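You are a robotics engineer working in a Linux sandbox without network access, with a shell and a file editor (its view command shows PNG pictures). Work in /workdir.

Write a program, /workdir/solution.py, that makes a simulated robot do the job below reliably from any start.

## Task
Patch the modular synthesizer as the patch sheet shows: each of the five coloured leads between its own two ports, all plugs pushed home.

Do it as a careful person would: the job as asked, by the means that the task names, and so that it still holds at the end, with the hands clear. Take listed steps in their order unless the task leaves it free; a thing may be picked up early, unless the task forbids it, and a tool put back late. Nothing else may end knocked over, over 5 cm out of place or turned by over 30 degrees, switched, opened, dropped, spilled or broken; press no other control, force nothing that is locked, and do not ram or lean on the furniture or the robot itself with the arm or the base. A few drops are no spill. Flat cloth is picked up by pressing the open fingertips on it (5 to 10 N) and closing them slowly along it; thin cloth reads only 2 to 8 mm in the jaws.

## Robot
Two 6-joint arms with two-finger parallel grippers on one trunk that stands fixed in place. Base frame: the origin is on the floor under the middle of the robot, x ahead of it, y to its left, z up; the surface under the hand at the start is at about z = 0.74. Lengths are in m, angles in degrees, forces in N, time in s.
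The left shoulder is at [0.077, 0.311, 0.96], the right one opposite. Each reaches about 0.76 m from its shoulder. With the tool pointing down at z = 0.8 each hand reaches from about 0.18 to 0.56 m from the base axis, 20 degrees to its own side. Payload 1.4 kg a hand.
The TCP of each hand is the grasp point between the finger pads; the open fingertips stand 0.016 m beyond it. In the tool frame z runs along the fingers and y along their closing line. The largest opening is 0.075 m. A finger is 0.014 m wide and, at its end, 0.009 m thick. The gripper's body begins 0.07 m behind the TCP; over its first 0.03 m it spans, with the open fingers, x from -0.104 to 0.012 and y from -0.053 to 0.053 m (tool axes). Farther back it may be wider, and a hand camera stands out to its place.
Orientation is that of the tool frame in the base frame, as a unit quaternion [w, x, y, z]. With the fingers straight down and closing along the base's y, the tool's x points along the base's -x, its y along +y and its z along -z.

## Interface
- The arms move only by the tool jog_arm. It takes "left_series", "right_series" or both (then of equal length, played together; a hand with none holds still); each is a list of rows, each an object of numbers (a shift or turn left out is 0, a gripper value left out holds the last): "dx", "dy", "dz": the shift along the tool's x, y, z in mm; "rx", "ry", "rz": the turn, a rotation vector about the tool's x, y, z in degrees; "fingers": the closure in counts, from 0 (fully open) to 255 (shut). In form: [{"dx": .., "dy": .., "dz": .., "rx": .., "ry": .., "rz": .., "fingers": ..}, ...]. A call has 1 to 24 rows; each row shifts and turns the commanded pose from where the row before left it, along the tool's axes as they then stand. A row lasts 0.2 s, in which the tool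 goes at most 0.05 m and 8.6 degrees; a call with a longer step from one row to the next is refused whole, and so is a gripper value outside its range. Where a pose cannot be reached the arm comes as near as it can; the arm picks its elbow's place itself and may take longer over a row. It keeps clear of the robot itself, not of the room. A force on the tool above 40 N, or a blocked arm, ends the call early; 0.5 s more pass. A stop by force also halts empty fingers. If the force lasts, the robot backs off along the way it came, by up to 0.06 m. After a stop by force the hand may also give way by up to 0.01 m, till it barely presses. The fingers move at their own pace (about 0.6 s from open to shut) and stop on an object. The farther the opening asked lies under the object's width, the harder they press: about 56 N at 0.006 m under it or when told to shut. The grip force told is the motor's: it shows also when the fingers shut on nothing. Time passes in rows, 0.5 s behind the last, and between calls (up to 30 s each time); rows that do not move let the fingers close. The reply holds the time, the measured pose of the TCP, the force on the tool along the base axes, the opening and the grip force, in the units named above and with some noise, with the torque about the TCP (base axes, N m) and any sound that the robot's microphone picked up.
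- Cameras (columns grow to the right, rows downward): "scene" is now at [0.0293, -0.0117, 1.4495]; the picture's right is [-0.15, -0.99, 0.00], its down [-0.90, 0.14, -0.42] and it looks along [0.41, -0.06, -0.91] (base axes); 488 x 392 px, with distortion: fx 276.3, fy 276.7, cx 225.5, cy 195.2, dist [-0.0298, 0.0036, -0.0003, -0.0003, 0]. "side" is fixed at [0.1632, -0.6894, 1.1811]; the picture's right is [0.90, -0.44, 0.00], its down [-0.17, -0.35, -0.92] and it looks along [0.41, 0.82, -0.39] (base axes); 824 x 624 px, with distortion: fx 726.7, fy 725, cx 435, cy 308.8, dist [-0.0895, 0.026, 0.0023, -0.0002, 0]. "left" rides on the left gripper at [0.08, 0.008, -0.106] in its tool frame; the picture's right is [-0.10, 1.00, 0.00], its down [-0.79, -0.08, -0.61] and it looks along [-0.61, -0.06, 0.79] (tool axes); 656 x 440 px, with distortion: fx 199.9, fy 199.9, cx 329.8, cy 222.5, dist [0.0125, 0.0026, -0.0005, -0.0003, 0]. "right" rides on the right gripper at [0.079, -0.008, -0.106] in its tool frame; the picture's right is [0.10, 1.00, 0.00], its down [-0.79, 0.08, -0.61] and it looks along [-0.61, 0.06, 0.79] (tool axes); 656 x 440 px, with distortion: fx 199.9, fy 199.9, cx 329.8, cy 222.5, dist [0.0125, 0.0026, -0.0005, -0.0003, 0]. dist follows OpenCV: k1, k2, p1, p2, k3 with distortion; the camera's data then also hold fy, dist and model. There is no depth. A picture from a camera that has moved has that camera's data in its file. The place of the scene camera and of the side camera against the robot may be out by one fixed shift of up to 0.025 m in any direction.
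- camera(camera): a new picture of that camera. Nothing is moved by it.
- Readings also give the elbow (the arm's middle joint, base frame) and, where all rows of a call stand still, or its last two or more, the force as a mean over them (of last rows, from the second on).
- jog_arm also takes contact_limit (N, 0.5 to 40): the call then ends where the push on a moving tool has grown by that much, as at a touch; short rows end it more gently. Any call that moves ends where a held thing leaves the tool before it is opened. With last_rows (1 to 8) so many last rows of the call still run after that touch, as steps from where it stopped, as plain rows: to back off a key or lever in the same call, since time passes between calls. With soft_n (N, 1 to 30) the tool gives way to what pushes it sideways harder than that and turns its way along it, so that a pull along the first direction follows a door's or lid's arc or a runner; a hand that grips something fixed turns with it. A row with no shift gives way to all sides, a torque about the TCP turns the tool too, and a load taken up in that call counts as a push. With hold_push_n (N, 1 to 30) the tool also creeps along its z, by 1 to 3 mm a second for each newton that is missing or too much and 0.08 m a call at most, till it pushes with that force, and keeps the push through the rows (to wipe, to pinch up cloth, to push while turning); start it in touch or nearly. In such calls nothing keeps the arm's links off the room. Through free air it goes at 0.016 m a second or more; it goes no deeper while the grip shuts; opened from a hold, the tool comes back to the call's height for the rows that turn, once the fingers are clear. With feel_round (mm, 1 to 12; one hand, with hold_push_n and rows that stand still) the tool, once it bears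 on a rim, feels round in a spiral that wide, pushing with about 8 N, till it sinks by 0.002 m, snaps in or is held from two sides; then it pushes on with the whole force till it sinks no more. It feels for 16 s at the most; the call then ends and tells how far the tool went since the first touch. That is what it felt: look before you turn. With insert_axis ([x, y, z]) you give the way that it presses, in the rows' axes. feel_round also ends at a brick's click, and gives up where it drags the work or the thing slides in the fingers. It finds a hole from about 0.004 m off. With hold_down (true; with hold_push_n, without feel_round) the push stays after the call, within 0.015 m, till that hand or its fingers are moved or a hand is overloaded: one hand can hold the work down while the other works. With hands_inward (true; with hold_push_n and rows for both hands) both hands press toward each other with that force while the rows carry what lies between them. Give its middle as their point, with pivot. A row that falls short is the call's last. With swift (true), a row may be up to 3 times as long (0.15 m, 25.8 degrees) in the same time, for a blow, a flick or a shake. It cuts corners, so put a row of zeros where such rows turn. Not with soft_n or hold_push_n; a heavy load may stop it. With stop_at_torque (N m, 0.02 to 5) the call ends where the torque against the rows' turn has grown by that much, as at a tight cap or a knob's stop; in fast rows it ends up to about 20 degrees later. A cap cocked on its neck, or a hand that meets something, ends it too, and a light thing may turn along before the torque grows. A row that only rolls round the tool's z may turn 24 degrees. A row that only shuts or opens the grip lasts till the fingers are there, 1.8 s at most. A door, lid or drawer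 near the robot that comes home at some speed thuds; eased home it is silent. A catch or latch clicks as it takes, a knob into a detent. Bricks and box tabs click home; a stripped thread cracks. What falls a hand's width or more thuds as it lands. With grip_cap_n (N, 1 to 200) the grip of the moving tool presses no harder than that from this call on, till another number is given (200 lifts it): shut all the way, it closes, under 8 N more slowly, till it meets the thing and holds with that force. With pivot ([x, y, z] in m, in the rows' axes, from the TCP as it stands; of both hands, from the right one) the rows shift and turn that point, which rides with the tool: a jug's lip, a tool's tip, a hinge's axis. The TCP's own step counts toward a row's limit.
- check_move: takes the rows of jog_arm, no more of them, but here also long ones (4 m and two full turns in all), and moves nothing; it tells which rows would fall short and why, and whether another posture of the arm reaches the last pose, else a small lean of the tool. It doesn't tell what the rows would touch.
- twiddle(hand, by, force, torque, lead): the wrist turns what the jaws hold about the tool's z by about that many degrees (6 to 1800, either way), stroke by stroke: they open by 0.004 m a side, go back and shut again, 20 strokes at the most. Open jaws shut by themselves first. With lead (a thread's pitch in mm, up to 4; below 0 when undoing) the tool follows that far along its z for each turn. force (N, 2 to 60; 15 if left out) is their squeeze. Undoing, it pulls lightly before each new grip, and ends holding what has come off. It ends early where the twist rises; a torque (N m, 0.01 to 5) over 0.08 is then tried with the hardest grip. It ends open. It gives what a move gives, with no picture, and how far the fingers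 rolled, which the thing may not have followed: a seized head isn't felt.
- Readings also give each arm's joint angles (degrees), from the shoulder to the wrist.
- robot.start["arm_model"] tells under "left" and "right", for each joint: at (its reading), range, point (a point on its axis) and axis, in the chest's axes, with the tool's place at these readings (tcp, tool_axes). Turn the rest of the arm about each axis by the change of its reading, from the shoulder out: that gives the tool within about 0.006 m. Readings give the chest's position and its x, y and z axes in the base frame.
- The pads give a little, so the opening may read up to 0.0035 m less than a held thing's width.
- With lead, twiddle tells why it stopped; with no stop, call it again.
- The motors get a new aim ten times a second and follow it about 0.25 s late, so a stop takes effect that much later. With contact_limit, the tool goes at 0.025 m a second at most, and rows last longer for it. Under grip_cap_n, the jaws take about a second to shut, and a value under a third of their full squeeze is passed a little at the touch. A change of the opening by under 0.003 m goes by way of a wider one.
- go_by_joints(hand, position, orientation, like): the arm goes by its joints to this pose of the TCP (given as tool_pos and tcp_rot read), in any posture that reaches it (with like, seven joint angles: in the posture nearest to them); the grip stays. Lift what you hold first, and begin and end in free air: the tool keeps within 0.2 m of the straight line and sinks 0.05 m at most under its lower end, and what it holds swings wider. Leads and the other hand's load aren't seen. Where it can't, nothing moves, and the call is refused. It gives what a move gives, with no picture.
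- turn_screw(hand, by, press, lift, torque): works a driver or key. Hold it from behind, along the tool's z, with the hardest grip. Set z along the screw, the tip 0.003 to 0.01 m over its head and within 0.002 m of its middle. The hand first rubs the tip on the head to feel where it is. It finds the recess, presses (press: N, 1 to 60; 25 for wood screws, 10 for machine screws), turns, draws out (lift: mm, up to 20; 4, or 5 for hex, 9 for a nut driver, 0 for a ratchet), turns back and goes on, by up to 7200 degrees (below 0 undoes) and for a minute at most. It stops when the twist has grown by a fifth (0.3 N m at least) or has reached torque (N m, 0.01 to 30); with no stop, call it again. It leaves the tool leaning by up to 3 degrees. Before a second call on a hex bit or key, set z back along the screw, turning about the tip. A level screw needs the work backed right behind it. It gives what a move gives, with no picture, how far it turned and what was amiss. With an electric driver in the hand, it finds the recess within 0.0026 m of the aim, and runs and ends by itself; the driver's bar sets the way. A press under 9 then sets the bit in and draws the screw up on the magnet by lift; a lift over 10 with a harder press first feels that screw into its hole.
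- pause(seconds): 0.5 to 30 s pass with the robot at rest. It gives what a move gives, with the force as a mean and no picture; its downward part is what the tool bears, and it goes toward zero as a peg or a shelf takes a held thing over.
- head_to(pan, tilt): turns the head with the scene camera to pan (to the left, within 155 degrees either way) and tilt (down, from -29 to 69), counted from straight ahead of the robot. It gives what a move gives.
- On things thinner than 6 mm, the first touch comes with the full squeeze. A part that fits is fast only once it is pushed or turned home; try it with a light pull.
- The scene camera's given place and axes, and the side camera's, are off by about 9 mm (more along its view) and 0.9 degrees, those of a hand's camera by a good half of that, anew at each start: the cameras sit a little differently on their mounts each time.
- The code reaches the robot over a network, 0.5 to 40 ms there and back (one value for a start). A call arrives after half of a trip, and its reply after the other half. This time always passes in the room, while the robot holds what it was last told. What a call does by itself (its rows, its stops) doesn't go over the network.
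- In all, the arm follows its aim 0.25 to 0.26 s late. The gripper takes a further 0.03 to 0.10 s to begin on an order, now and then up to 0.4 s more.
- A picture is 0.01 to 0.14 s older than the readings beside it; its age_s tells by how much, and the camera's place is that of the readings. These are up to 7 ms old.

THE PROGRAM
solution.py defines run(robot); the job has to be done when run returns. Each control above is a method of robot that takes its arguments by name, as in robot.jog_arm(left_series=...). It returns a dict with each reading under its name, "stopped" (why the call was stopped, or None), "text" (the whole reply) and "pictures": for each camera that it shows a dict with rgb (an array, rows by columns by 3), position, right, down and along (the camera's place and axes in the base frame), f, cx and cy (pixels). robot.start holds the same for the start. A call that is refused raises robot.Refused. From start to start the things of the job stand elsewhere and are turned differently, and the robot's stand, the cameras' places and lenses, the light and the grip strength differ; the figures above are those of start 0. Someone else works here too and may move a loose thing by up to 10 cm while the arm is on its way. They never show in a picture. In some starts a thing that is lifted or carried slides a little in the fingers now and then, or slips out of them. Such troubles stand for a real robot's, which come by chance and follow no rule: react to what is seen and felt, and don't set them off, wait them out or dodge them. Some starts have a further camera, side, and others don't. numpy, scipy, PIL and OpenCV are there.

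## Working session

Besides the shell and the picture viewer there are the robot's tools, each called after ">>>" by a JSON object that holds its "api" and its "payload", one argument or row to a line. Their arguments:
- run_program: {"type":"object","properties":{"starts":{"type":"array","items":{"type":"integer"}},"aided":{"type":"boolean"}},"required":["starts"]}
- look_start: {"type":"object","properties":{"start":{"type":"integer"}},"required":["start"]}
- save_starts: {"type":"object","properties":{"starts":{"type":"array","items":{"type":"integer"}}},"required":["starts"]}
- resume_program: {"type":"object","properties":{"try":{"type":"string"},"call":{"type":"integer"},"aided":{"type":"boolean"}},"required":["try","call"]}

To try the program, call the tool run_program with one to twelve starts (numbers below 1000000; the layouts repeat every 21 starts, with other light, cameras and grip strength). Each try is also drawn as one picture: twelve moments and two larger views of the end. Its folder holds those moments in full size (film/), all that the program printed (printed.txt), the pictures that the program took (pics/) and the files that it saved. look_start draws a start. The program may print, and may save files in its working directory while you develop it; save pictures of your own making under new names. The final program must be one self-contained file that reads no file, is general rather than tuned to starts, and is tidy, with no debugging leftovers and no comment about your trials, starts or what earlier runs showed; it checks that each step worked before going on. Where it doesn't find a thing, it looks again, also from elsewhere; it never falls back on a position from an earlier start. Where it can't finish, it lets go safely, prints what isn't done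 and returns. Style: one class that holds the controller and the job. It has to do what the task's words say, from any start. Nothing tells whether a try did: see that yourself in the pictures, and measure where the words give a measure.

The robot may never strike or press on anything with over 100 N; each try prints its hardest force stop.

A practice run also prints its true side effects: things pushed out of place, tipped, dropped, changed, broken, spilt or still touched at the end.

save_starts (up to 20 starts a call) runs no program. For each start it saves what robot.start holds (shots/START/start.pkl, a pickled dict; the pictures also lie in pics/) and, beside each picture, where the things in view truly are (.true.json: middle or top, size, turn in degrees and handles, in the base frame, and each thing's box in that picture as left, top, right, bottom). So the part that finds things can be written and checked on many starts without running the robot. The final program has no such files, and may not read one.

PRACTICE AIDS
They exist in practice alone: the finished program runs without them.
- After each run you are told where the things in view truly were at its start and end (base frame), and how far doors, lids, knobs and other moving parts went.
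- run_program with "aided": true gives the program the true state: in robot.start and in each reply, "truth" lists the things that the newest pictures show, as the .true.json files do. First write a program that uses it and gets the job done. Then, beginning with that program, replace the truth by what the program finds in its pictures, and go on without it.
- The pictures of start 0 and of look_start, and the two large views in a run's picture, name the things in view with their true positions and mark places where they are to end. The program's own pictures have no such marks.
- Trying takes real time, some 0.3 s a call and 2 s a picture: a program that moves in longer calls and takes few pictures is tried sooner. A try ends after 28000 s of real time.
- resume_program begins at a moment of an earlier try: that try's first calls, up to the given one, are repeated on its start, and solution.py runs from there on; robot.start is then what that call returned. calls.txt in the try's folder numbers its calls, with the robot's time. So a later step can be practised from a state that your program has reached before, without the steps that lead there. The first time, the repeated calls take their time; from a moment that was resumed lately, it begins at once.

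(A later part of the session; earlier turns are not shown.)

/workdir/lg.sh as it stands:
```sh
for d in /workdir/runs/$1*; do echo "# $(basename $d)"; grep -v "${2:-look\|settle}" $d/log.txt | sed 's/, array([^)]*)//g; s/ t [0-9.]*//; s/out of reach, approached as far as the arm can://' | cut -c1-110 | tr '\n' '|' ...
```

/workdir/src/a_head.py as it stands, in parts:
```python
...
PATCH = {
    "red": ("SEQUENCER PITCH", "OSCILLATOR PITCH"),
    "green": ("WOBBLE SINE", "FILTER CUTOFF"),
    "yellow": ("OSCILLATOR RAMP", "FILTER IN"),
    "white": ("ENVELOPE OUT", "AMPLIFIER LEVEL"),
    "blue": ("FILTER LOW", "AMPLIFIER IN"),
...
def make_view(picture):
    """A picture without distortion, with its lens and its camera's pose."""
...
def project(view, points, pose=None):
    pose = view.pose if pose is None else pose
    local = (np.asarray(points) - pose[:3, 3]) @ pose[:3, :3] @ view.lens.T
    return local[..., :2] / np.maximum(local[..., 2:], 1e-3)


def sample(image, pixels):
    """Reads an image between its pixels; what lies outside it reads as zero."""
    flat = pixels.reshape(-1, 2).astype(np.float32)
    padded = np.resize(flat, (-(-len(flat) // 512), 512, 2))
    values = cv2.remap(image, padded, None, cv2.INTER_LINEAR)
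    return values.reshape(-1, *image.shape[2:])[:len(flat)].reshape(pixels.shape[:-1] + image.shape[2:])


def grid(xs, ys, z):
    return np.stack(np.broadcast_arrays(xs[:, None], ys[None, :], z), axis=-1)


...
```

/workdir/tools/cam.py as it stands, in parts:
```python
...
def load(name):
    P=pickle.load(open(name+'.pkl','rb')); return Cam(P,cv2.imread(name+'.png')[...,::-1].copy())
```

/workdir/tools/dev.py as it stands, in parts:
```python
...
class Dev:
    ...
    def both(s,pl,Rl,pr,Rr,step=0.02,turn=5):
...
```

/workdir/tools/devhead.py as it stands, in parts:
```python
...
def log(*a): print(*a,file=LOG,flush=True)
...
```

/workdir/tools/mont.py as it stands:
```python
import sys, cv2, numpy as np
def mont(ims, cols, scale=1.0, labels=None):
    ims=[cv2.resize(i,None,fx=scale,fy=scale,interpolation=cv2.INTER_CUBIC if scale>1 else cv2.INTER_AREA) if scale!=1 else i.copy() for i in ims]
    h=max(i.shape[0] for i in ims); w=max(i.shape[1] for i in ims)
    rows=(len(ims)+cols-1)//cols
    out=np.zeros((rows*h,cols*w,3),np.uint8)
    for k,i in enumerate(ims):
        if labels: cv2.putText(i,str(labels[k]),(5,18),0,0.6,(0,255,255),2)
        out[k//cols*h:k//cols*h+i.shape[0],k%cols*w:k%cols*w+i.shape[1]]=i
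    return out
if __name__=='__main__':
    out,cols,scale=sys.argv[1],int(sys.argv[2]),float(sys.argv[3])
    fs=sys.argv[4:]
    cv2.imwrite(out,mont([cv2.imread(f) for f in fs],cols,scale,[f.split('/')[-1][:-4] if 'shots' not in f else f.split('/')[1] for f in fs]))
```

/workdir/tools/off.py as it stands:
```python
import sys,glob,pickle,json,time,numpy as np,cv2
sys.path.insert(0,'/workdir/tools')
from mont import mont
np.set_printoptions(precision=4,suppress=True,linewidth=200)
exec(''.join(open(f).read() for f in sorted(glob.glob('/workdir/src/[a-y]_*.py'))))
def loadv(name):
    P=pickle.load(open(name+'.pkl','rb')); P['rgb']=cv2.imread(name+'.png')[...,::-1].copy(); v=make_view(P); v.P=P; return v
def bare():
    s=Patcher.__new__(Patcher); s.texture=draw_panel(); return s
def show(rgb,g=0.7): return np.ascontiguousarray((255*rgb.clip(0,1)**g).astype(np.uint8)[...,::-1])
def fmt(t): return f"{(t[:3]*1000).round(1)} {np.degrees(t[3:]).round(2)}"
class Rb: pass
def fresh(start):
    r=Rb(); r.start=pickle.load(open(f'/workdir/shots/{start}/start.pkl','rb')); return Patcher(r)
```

>>> {"api": "run_program", "payload": {
  "starts": [0,1,2,3,4],
  "aided": true
}}

```text
start 0: the program ran to its end; ended at 76 s after 66 calls; force stops 0; side effects: ms red lead a is still touched; ms red lead b is still touched; picture: runs/024_start0/film.png
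truly, at the start (base frame, m): red synth lead middle [0.291, -0.078, 0.744]; red plug middle [0.389, -0.08, 0.746], turned -101.0 degrees; red plug middle [0.374, -0.133, 0.746], turned -112.0 degrees; yellow synth lead middle [0.287, 0.204, 0.743]; yellow plug middle [0.384, 0.219, 0.746], turned -94.0 degrees; yellow plug middle [0.381, 0.177, 0.746], turned -94.0 degrees; green synth lead middle [0.431, -0.277, 0.743]; green plug middle [0.517, -0.23, 0.746], turned -74.0 degrees; green plug middle [0.529, -0.27, 0.746], turned -74.0 degrees; blue synth lead middle [0.294, 0.107, 0.743]; blue plug middle [0.391, 0.108, 0.746], turned -101.0 degrees; blue plug middle [0.383, 0.067, 0.746], turned -101.0 degrees; white synth lead middle [0.316, -0.049, 0.743]; white plug middle [0.39, 0.016, 0.746], turned -62.0 degrees; white plug middle [0.411, -0.021, 0.746], turned -61.0 degrees; low block middle [0.305, 0.395, 0.755], turned -86.0 degrees
truly, at the end (base frame, m): red synth lead middle [0.438, 0.002, 1.029]; red plug middle [0.407, -0.06, 0.95], turned 137.0 degrees; red plug middle [0.405, 0.067, 0.947], turned 138.0 degrees; yellow synth lead middle [0.287, 0.204, 0.743]; yellow plug middle [0.384, 0.219, 0.746], turned -94.0 degrees; yellow plug middle [0.381, 0.177, 0.746], turned -94.0 degrees; green synth lead middle [0.431, -0.277, 0.743]; green plug middle [0.517, -0.23, 0.746], turned -74.0 degrees; green plug middle [0.529, -0.27, 0.746], turned -74.0 degrees; blue synth lead middle [0.294, 0.107, 0.743]; blue plug middle [0.391, 0.108, 0.746], turned -101.0 degrees; blue plug middle [0.383, 0.067, 0.746], turned -101.0 degrees; white synth lead middle [0.316, -0.049, 0.743]; white plug middle [0.39, 0.016, 0.746], turned -62.0 degrees; white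 plug middle [0.411, -0.021, 0.746], turned -61.0 degrees; modular synthesizer middle [0.553, 0.022, 0.766], turned -91.0 degrees
truly, parts that move: brown mailer left inner wall turns from 90 (shut) to 0 (open) degrees: -0 at the start, -0 to -0 on the way, -0 at the end

start 1: the program ran to its end; ended at 79 s after 68 calls; force stops 0; side effects: ms green lead a is still touched; ms green lead b is still touched; picture: runs/024_start1/film.png
truly, at the start (base frame, m): red synth lead middle [0.304, -0.059, 0.743]; red plug middle [0.4, -0.043, 0.746], turned -93.0 degrees; red plug middle [0.398, -0.085, 0.746], turned -93.0 degrees; yellow synth lead middle [0.39, 0.304, 0.743]; yellow plug middle [0.488, 0.304, 0.746], turned -103.0 degrees; yellow plug middle [0.479, 0.263, 0.746], turned -103.0 degrees; green synth lead middle [0.453, -0.21, 0.743]; green plug middle [0.551, -0.203, 0.746], turned -98.0 degrees; green plug middle [0.545, -0.245, 0.746], turned -98.0 degrees; blue synth lead middle [0.302, 0.119, 0.743]; blue plug middle [0.395, 0.149, 0.746], turned -84.0 degrees; blue plug middle [0.399, 0.108, 0.746], turned -84.0 degrees; white synth lead middle [0.279, 0.039, 0.743]; white plug middle [0.371, 0.073, 0.746], turned -82.0 degrees; white plug middle [0.377, 0.031, 0.746], turned -82.0 degrees; low block middle [0.305, 0.368, 0.755], turned -94.0 degrees
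truly, at the end (base frame, m): red synth lead middle [0.304, -0.059, 0.743]; red plug middle [0.4, -0.043, 0.746], turned -93.0 degrees; red plug middle [0.398, -0.085, 0.746], turned -93.0 degrees; yellow synth lead middle [0.39, 0.304, 0.743]; yellow plug middle [0.488, 0.304, 0.746], turned -103.0 degrees; yellow plug middle [0.479, 0.263, 0.746], turned -103.0 degrees; green synth lead middle [0.436, -0.006, 1.024]; green plug middle [0.392, -0.065, 0.947], turned 137.0 degrees; green plug middle [0.403, 0.063, 0.948], turned 135.0 degrees; blue synth lead middle [0.302, 0.119, 0.743]; blue plug middle [0.395, 0.149, 0.746], turned -84.0 degrees; blue plug middle [0.399, 0.108, 0.746], turned -84.0 degrees; white synth lead middle [0.279, 0.039, 0.743]; white plug middle [0.371, 0.073, 0.746], turned -82.0 degrees; white plug middle [0.377, 0.031, 0.746], turned -82.0 degrees; modular synthesizer middle [0.556, 0.048, 0.766], turned -86.0 degrees
truly, parts that move: brown mailer left inner wall turns from 90 (shut) to 0 (open) degrees: -0 at the start, -0 to -0 on the way, -0 at the end

start 2: the program ran to its end; ended at 80 s after 69 calls; force stops 0; side effects: ms yellow lead a is still touched; ms yellow lead b is still touched; ms yellow lead is still touched; picture: runs/024_start2/film.png
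truly, at the start (base frame, m): red synth lead middle [0.302, -0.151, 0.743]; red plug middle [0.373, -0.084, 0.746], turned -59.0 degrees; red plug middle [0.394, -0.12, 0.746], turned -60.0 degrees; yellow synth lead middle [0.276, 0.211, 0.743]; yellow plug middle [0.372, 0.197, 0.746], turned -110.0 degrees; yellow plug middle [0.357, 0.158, 0.746], turned -110.0 degrees; green synth lead middle [0.297, -0.218, 0.744]; green plug middle [0.394, -0.208, 0.746], turned -95.0 degrees; green plug middle [0.391, -0.245, 0.746], turned -96.0 degrees; blue synth lead middle [0.284, 0.065, 0.743]; blue plug middle [0.38, 0.083, 0.746], turned -91.0 degrees; blue plug middle [0.379, 0.041, 0.746], turned -91.0 degrees; white synth lead middle [0.306, -0.021, 0.743]; white plug middle [0.401, 0.003, 0.746], turned -88.0 degrees; white plug middle [0.402, -0.039, 0.746], turned -88.0 degrees; low block middle [0.305, 0.318, 0.755], turned -94.0 degrees
truly, at the end (base frame, m): red synth lead middle [0.302, -0.151, 0.743]; red plug middle [0.373, -0.084, 0.746], turned -59.0 degrees; red plug middle [0.394, -0.12, 0.746], turned -60.0 degrees; yellow synth lead middle [0.385, 0.023, 1.025]; yellow plug middle [0.39, 0.064, 0.947], turned 47.0 degrees; yellow plug middle [0.388, -0.061, 0.949], turned 53.0 degrees; green synth lead middle [0.297, -0.218, 0.744]; green plug middle [0.394, -0.208, 0.746], turned -95.0 degrees; green plug middle [0.391, -0.245, 0.746], turned -96.0 degrees; blue synth lead middle [0.284, 0.065, 0.743]; blue plug middle [0.38, 0.083, 0.746], turned -91.0 degrees; blue plug middle [0.379, 0.041, 0.746], turned -91.0 degrees; white synth lead middle [0.306, -0.021, 0.743]; white plug middle [0.401, 0.003, 0.746], turned -88.0 degrees; white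 plug middle [0.402, -0.039, 0.746], turned -88.0 degrees; modular synthesizer middle [0.554, -0.049, 0.766], turned -86.0 degrees
truly, parts that move: brown mailer left inner wall turns from 90 (shut) to 0 (open) degrees: -0 at the start, -0 to -0 on the way, -0 at the end

start 3: the program ran to its end; ended at 82 s after 73 calls; force stops 0; side effects: ms white lead a is still touched; ms white lead b is still touched; ms white lead is still touched; picture: runs/024_start3/film.png
truly, at the start (base frame, m): red synth lead middle [0.306, 0.024, 0.743]; red plug middle [0.402, 0.037, 0.746], turned -95.0 degrees; red plug middle [0.399, -0.005, 0.746], turned -95.0 degrees; yellow synth lead middle [0.297, 0.285, 0.743]; yellow plug middle [0.387, 0.323, 0.746], turned -79.0 degrees; yellow plug middle [0.395, 0.282, 0.746], turned -79.0 degrees; green synth lead middle [0.308, -0.074, 0.743]; green plug middle [0.406, -0.082, 0.746], turned -107.0 degrees; green plug middle [0.393, -0.122, 0.746], turned -107.0 degrees; blue synth lead middle [0.306, 0.188, 0.743]; blue plug middle [0.402, 0.207, 0.746], turned -91.0 degrees; blue plug middle [0.401, 0.165, 0.746], turned -91.0 degrees; white synth lead middle [0.297, 0.093, 0.743]; white plug middle [0.393, 0.115, 0.746], turned -89.0 degrees; white plug middle [0.393, 0.073, 0.746], turned -89.0 degrees; brown mailer left front ear middle [0.304, -0.368, 0.741], turned to -0.0 degrees (shut 90.0, open 0.0)
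truly, at the end (base frame, m): red synth lead middle [0.306, 0.024, 0.743]; red plug middle [0.402, 0.037, 0.746], turned -95.0 degrees; red plug middle [0.399, -0.005, 0.746], turned -95.0 degrees; yellow synth lead middle [0.297, 0.285, 0.743]; yellow plug middle [0.387, 0.323, 0.746], turned -79.0 degrees; yellow plug middle [0.395, 0.282, 0.746], turned -79.0 degrees; green synth lead middle [0.308, -0.074, 0.743]; green plug middle [0.406, -0.082, 0.746], turned -107.0 degrees; green plug middle [0.393, -0.122, 0.746], turned -107.0 degrees; blue synth lead middle [0.306, 0.188, 0.743]; blue plug middle [0.402, 0.207, 0.746], turned -91.0 degrees; blue plug middle [0.401, 0.165, 0.746], turned -91.0 degrees; white synth lead middle [0.426, -0.008, 0.963]; white plug middle [0.401, 0.053, 0.946], turned 62.0 degrees; white plug middle [0.401, -0.073, 0.946], turned 43.0 degrees; modular synthesizer middle [0.552, 0.056, 0.766], turned -88.0 degrees
truly, parts that move: brown mailer left front ear turns from 90 (shut) to 0 (open) degrees: -0 at the start, -0 to -0 on the way, -0 at the end; brown mailer left inner wall turns from 90 (shut) to 0 (open) degrees: -0 at the start, -0 to -0 on the way, -0 at the end

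start 4: the program ran to its end; ended at 78 s after 67 calls; force stops 0; side effects: ms blue lead a is still touched; ms blue lead b is still touched; ms blue lead is still touched; picture: runs/024_start4/film.png
truly, at the start (base frame, m): red synth lead middle [0.288, -0.089, 0.743]; red plug middle [0.383, -0.069, 0.746], turned -91.0 degrees; red plug middle [0.383, -0.111, 0.746], turned -91.0 degrees; yellow synth lead middle [0.443, 0.225, 0.743]; yellow plug middle [0.541, 0.229, 0.746], turned -100.0 degrees; yellow plug middle [0.534, 0.188, 0.746], turned -100.0 degrees; green synth lead middle [0.291, -0.232, 0.743]; green plug middle [0.365, -0.167, 0.746], turned -61.0 degrees; green plug middle [0.385, -0.204, 0.746], turned -61.0 degrees; blue synth lead middle [0.288, 0.075, 0.743]; blue plug middle [0.375, 0.119, 0.746], turned -75.0 degrees; blue plug middle [0.386, 0.079, 0.746], turned -75.0 degrees; white synth lead middle [0.316, -0.009, 0.743]; white plug middle [0.409, 0.024, 0.746], turned -83.0 degrees; white plug middle [0.414, -0.018, 0.746], turned -83.0 degrees; short block middle [0.385, 0.318, 0.767], turned -86.0 degrees
truly, at the end (base frame, m): red synth lead middle [0.288, -0.089, 0.743]; red plug middle [0.383, -0.069, 0.746], turned -91.0 degrees; red plug middle [0.383, -0.111, 0.746], turned -91.0 degrees; yellow synth lead middle [0.443, 0.225, 0.743]; yellow plug middle [0.541, 0.229, 0.746], turned -100.0 degrees; green synth lead middle [0.291, -0.232, 0.743]; green plug middle [0.365, -0.167, 0.746], turned -61.0 degrees; green plug middle [0.385, -0.204, 0.746], turned -61.0 degrees; blue synth lead middle [0.388, 0.004, 1.018]; blue plug middle [0.391, 0.052, 0.946], turned 44.0 degrees; blue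 plug middle [0.393, -0.075, 0.946], turned 44.0 degrees; white synth lead middle [0.316, -0.009, 0.743]; white plug middle [0.409, 0.024, 0.746], turned -83.0 degrees; white plug middle [0.414, -0.018, 0.746], turned -83.0 degrees; modular synthesizer middle [0.55, -0.046, 0.766], turned -88.0 degrees; short block middle [0.385, 0.318, 0.767], turned -86.0 degrees
truly, parts that move: brown mailer left inner wall turns from 90 (shut) to 0 (open) degrees: -0 at the start, -0 to -0 on the way, -0 at the end
```

```bash
cd /workdir && sh lg.sh 024 "look\|settle\|hung\|prepared\|picked\|workdir\|both"
```

```text
# 024_start0
 [0.391, -0.029, 0.861]| [0.389, -0.023, 0.86]| [0.389, -0.023, 0.86]|hang [ 0.3765 -0.024 0.86 ] 4.0|hang [ 0.3762 -0.0237 0.86 ]|hang [ 0.3762 -0.0235 0.86 ]|== took call 40 [('left', 0.0096), ('right', 0.0096)]|== let go call 45 [('left', 0.0096), ('right', 0.063)]| [0.409, -0.056, 0.847]| [0.41, 0.003, 0.839]| [0.423, -0.021, 0.841]|hang [ 0.4117 -0.011 0.84 ] 1.0|hang [ 0.4111 -0.0121 0.84 ]|hang [ 0.4114 -0.0123 0.84 ]|== took call 59 [('left', 0.0096), ('right', 0.0097)]|

# 024_start1
 [0.386, -0.008, 0.845]| [0.387, -0.016, 0.846]| [0.387, -0.016, 0.846]|hang [ 0.3811 -0.0163 0.846 ] 3.0|hang [ 0.3811 -0.0158 0.846 ]|hang [ 0.3813 -0.0162 0.846 ]|== took call 42 [('left', 0.0096), ('right', 0.0097)]| > 46 right hand row 1 (row 1: the arm can't take that pose from this posture; short by |== let go call 47 [('left', 0.0096), ('right', 0.0639)]| [0.421, -0.027, 0.834]| [0.426, -0.014, 0.832]| [0.426, -0.014, 0.832]|hang [ 0.4203 -0.0142 0.832 ] 4.0|hang [ 0.4194 -0.0151 0.832 ]|hang [ 0.419 -0.0162 0.832 ]|== took call 61 [('left', 0.0096), ('right', 0.0097)]|

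# 024_start2
 [0.365, 0.01, 0.855]| [0.366, 0.01, 0.855]| [0.366, 0.01, 0.855]|hang [0.3697 0.0081 0.855 ] 4.0|hang [0.3725 0.0101 0.855 ]|hang [0.3724 0.0102 0.855 ]|== took call 40 [('left', 0.0095), ('right', 0.0101)]|== let go call 45 [('left', 0.0629), ('right', 0.01)]| [0.552, -0.008, 0.879]| [0.534, 0.006, 0.869]| [0.339, 0.041, 0.841]|hang [0.4032 0.0316 0.833 ] 5.0|hang [0.4172 0.0273 0.833 ]|hang [0.4178 0.0266 0.833 ]|== took call 62 [('left', 0.0096), ('right', 0.01)]|

# 024_start3
 [0.374, 0.016, 0.846]| [0.375, 0.009, 0.846]| [0.375, 0.009, 0.846]|hang [0.3657 0.0174 0.846 ] 3.0|hang [0.3687 0.0181 0.846 ]|hang [0.3689 0.0177 0.846 ]|== took call 44 [('left', 0.0099), ('right', 0.0099)]|== let go call 49 [('left', 0.0634), ('right', 0.0098)]| [0.443, 0.018, 0.826]| [0.431, 0.013, 0.824]| [0.431, 0.013, 0.824]|hang [0.4231 0.024 0.824 ] 5.0|hang [0.4231 0.0243 0.824 ]|hang [0.4232 0.0241 0.824 ]|== took call 66 [('left', 0.0102), ('right', 0.0098)]|

# 024_start4
 [0.367, 0.004, 0.854]| [0.368, 0.001, 0.854]| [0.368, 0.001, 0.854]|hang [0.3678 0.0097 0.854 ] 3.0|hang [0.3693 0.0104 0.854 ]|hang [0.3704 0.0094 0.854 ]|== took call 41 [('left', 0.0097), ('right', 0.0098)]|== let go call 46 [('left', 0.0631), ('right', 0.0098)]| [0.443, 0.029, 0.839]| [0.436, 0.026, 0.838]| [0.436, 0.026, 0.838]|hang [0.4368 0.0366 0.838 ] 4.0|hang [0.4365 0.0366 0.838 ]|hang [0.4366 0.0369 0.838 ]|== took call 60 [('left', 0.0097), ('right', 0.0097)]|
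```

```bash
cd /workdir
python - <<'E'
import cv2,glob,numpy as np,sys
sys.path.insert(0,'tools'); from mont import mont
ims=[]
for k in (2,3,4):
    r=f'runs/024_start{k}/'
    fs=sorted(glob.glob(r+'*far.png'))[1:]+sorted(glob.glob(r+'*near.png'))[:1]+sorted(glob.glob(r+'*round.png'))[:1]+sorted(glob.glob(r+'*both.png'))+sorted(glob.glob(r+'*both2.png'))[:1]
    ims+=[(255*(cv2.imread(f)[::-1,::-1][130:300,205:445]/255.)**.7).astype(np.uint8) for f in fs]
ims=[ims[j*6+i] for i in range(6) for j in range(3)]
cv2.imwrite('v/a.png',mont(ims[:9],3,2.1)); cv2.imwrite('v/b.png',mont(ims[9:],3,2.1))
E
```

```text
(no output)
```

View /workdir/v/a.png

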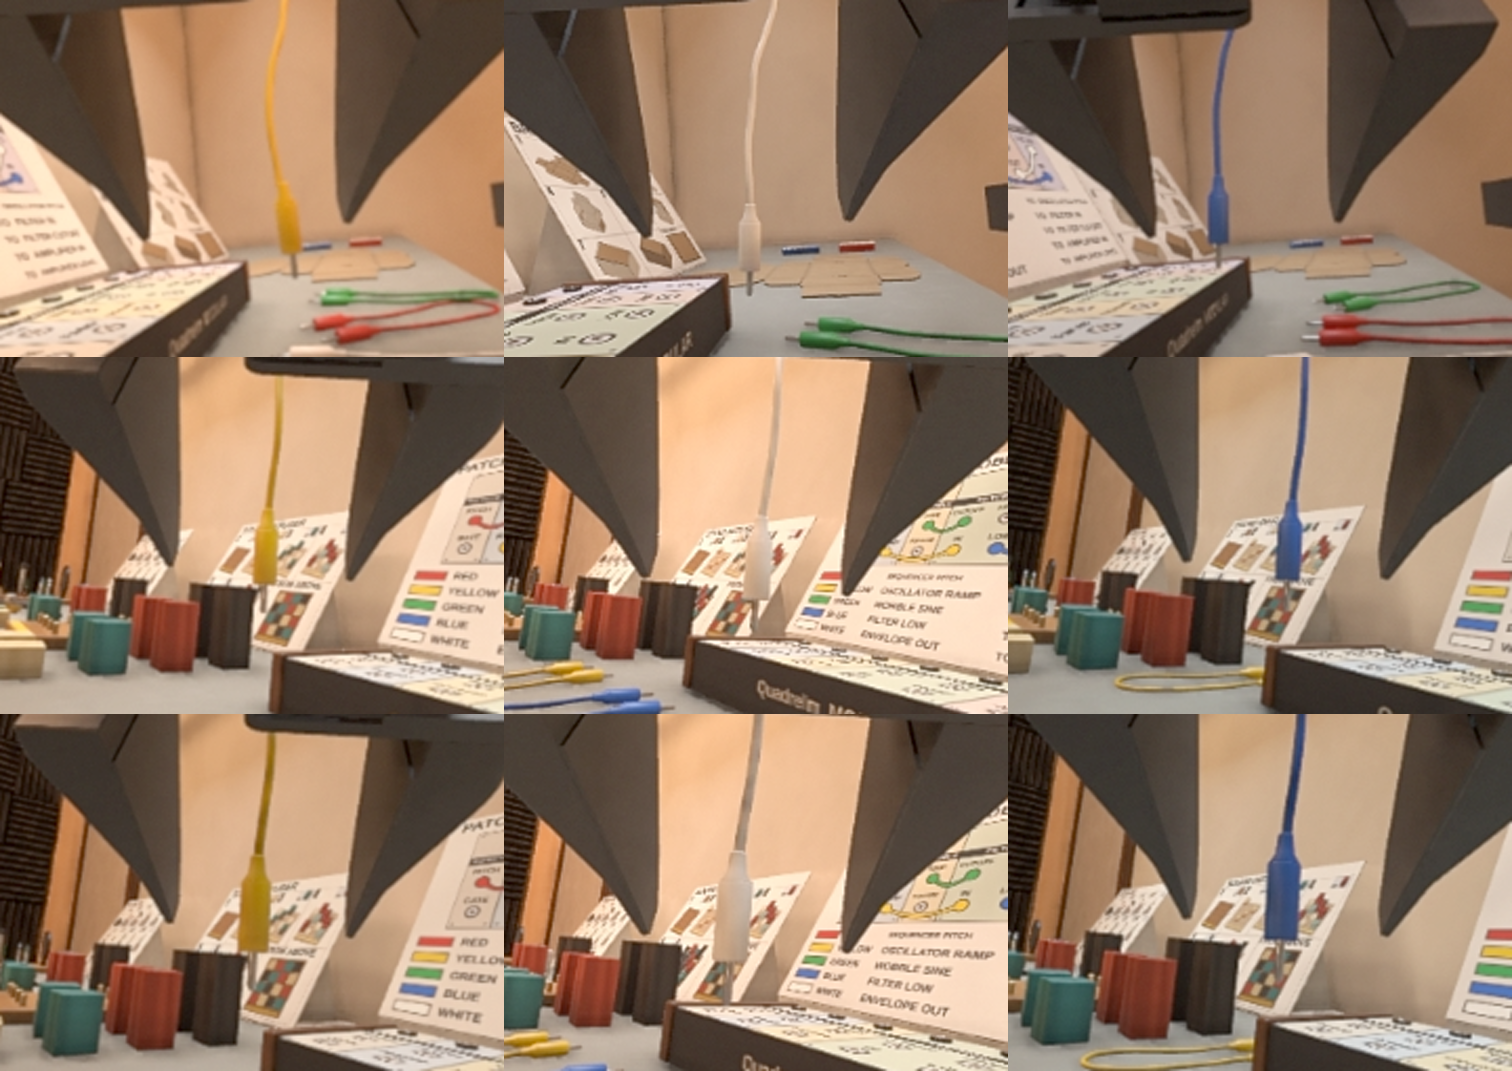

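View /workdir/v/b.png

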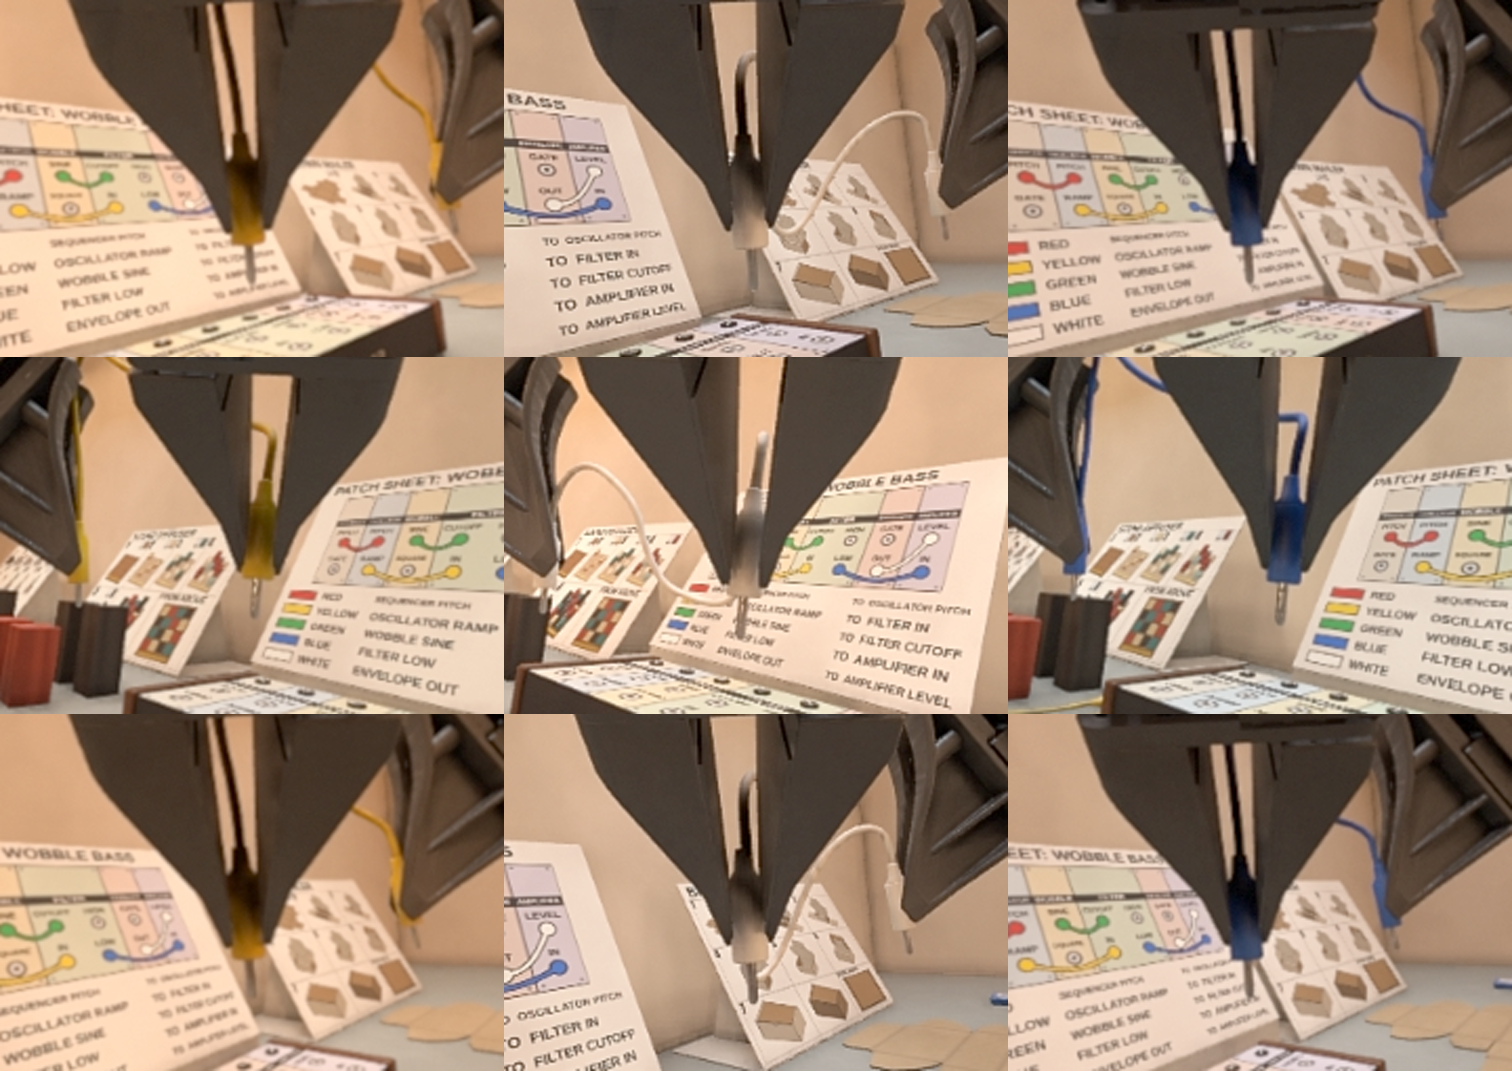

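```bash
cd /workdir
cat > /tmp/col.py <<'E'
exec(open('/workdir/tools/off.py').read())
D={c:[] for c in list(PATCH)+['table']}
for k in range(21):
    S=pickle.load(open(f'shots/{k}/start.pkl','rb'))
    for cam in ('scene','left','right'):
        v=make_view(S['pictures'][cam]); T=json.load(open(f'shots/{k}/pics/000_{cam}.true.json'))['things']
        px=project(v,grid(np.arange(.28,.44,.01),np.arange(-.25,.25,.01),.74)).reshape(-1,2); ok=(px>0).all(1)&(px<v.grey.shape[::-1]).all(1)
        if ok.sum()<100: continue
        c=sample(v.rgb,px[ok]); c=c[c.mean(1)>.6*np.percentile(c.mean(1),75)]; tb=np.median(c,0); D['table'].append(tb)
        if cam=='scene': continue
        for t in T:
            if t['name'].endswith(' plug'):
                b=t['box']; raw=S['pictures'][cam]['rgb']/255.
                if min(b[2]-b[0],b[3]-b[1])<7 or b[0]<2 or b[1]<2: continue
                x,y=(b[0]+b[2])//2,(b[1]+b[3])//2; D[t['name'].split()[0]].append(raw[y-1:y+2,x-1:x+2].mean((0,1))/tb)
for c,v in D.items():
    v=np.array(v); l=np.log(v+.1*(c!='table')); u=l[:,0]-l[:,1]; w=(l[:,0]+l[:,1])/2-l[:,2]
    P=lambda x: np.percentile(x,[10,25,50,75,90]).round(2)
    print(c,len(v),np.median(v,0).round(2),'hue',P(np.degrees(np.arctan2(w,u*.87))%360).round(),'sat',P(np.hypot(u*.87,w)),'val',P(v.mean(1)))
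E
python /tmp/col.py
```

```text
Traceback (most recent call last):
  File "/tmp/col.py", line 13, in <module>
    b=t['box']; raw=S['pictures'][cam]['rgb']/255.
      ~^^^^^^^
KeyError: 'box'
```

```bash
cd /workdir && sed -i "s/if t\['name'\].endswith(' plug'):/if t['name'].endswith(' plug') and 'box' in t:/" /tmp/col.py && python /tmp/col.py;  python - <<'E'
import cv2,glob,numpy as np,sys
sys.path.insert(0,'tools'); from mont import mont
fs=[glob.glob(f'runs/024_start{k}/*{t}.png')[0] for k in (3,4) for t in ('high','over','low')]
cv2.imwrite('v/a.png',mont([(255*(cv2.imread(f)[::-1,::-1]/255.)**.8).astype(np.uint8) for f in fs],3,.75))
E
```

```text
red 79 [1.3  0.49 0.5 ] hue [28. 29. 30. 31. 32.] sat [0.8  0.84 0.88 0.92 0.95] val [0.64 0.72 0.76 0.8  0.86]
green 64 [0.49 1.09 0.63] hue [162. 166. 169. 170. 172.] sat [0.55 0.59 0.63 0.66 0.69] val [0.64 0.66 0.74 0.82 0.86]
yellow 66 [nan nan nan] hue [nan nan nan nan nan] sat [nan nan nan nan nan] val [nan nan nan nan nan]
white 79 [1.68 1.66 1.68] hue [ 20.  43. 253. 296. 344.] sat [0.02 0.02 0.03 0.05 0.06] val [1.49 1.59 1.67 1.72 1.78]
blue 83 [0.51 0.79 1.46] hue [246. 247. 247. 248. 249.] sat [0.74 0.78 0.82 0.86 0.88] val [0.78 0.83 0.93 0.98 1.01]
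table 63 [0.52 0.48 0.43] hue [57. 60. 64. 69. 72.] sat [0.1  0.14 0.16 0.18 0.23] val [0.43 0.45 0.47 0.52 0.56]/tmp/col.py:15: RuntimeWarning: Mean of empty slice.
  x,y=(b[0]+b[2])//2,(b[1]+b[3])//2; D[t['name'].split()[0]].append(raw[y-1:y+2,x-1:x+2].mean((0,1))/tb)
numpy/_core/_methods.py:136: RuntimeWarning: invalid value encountered in divide
  ret = um.true_divide(
```

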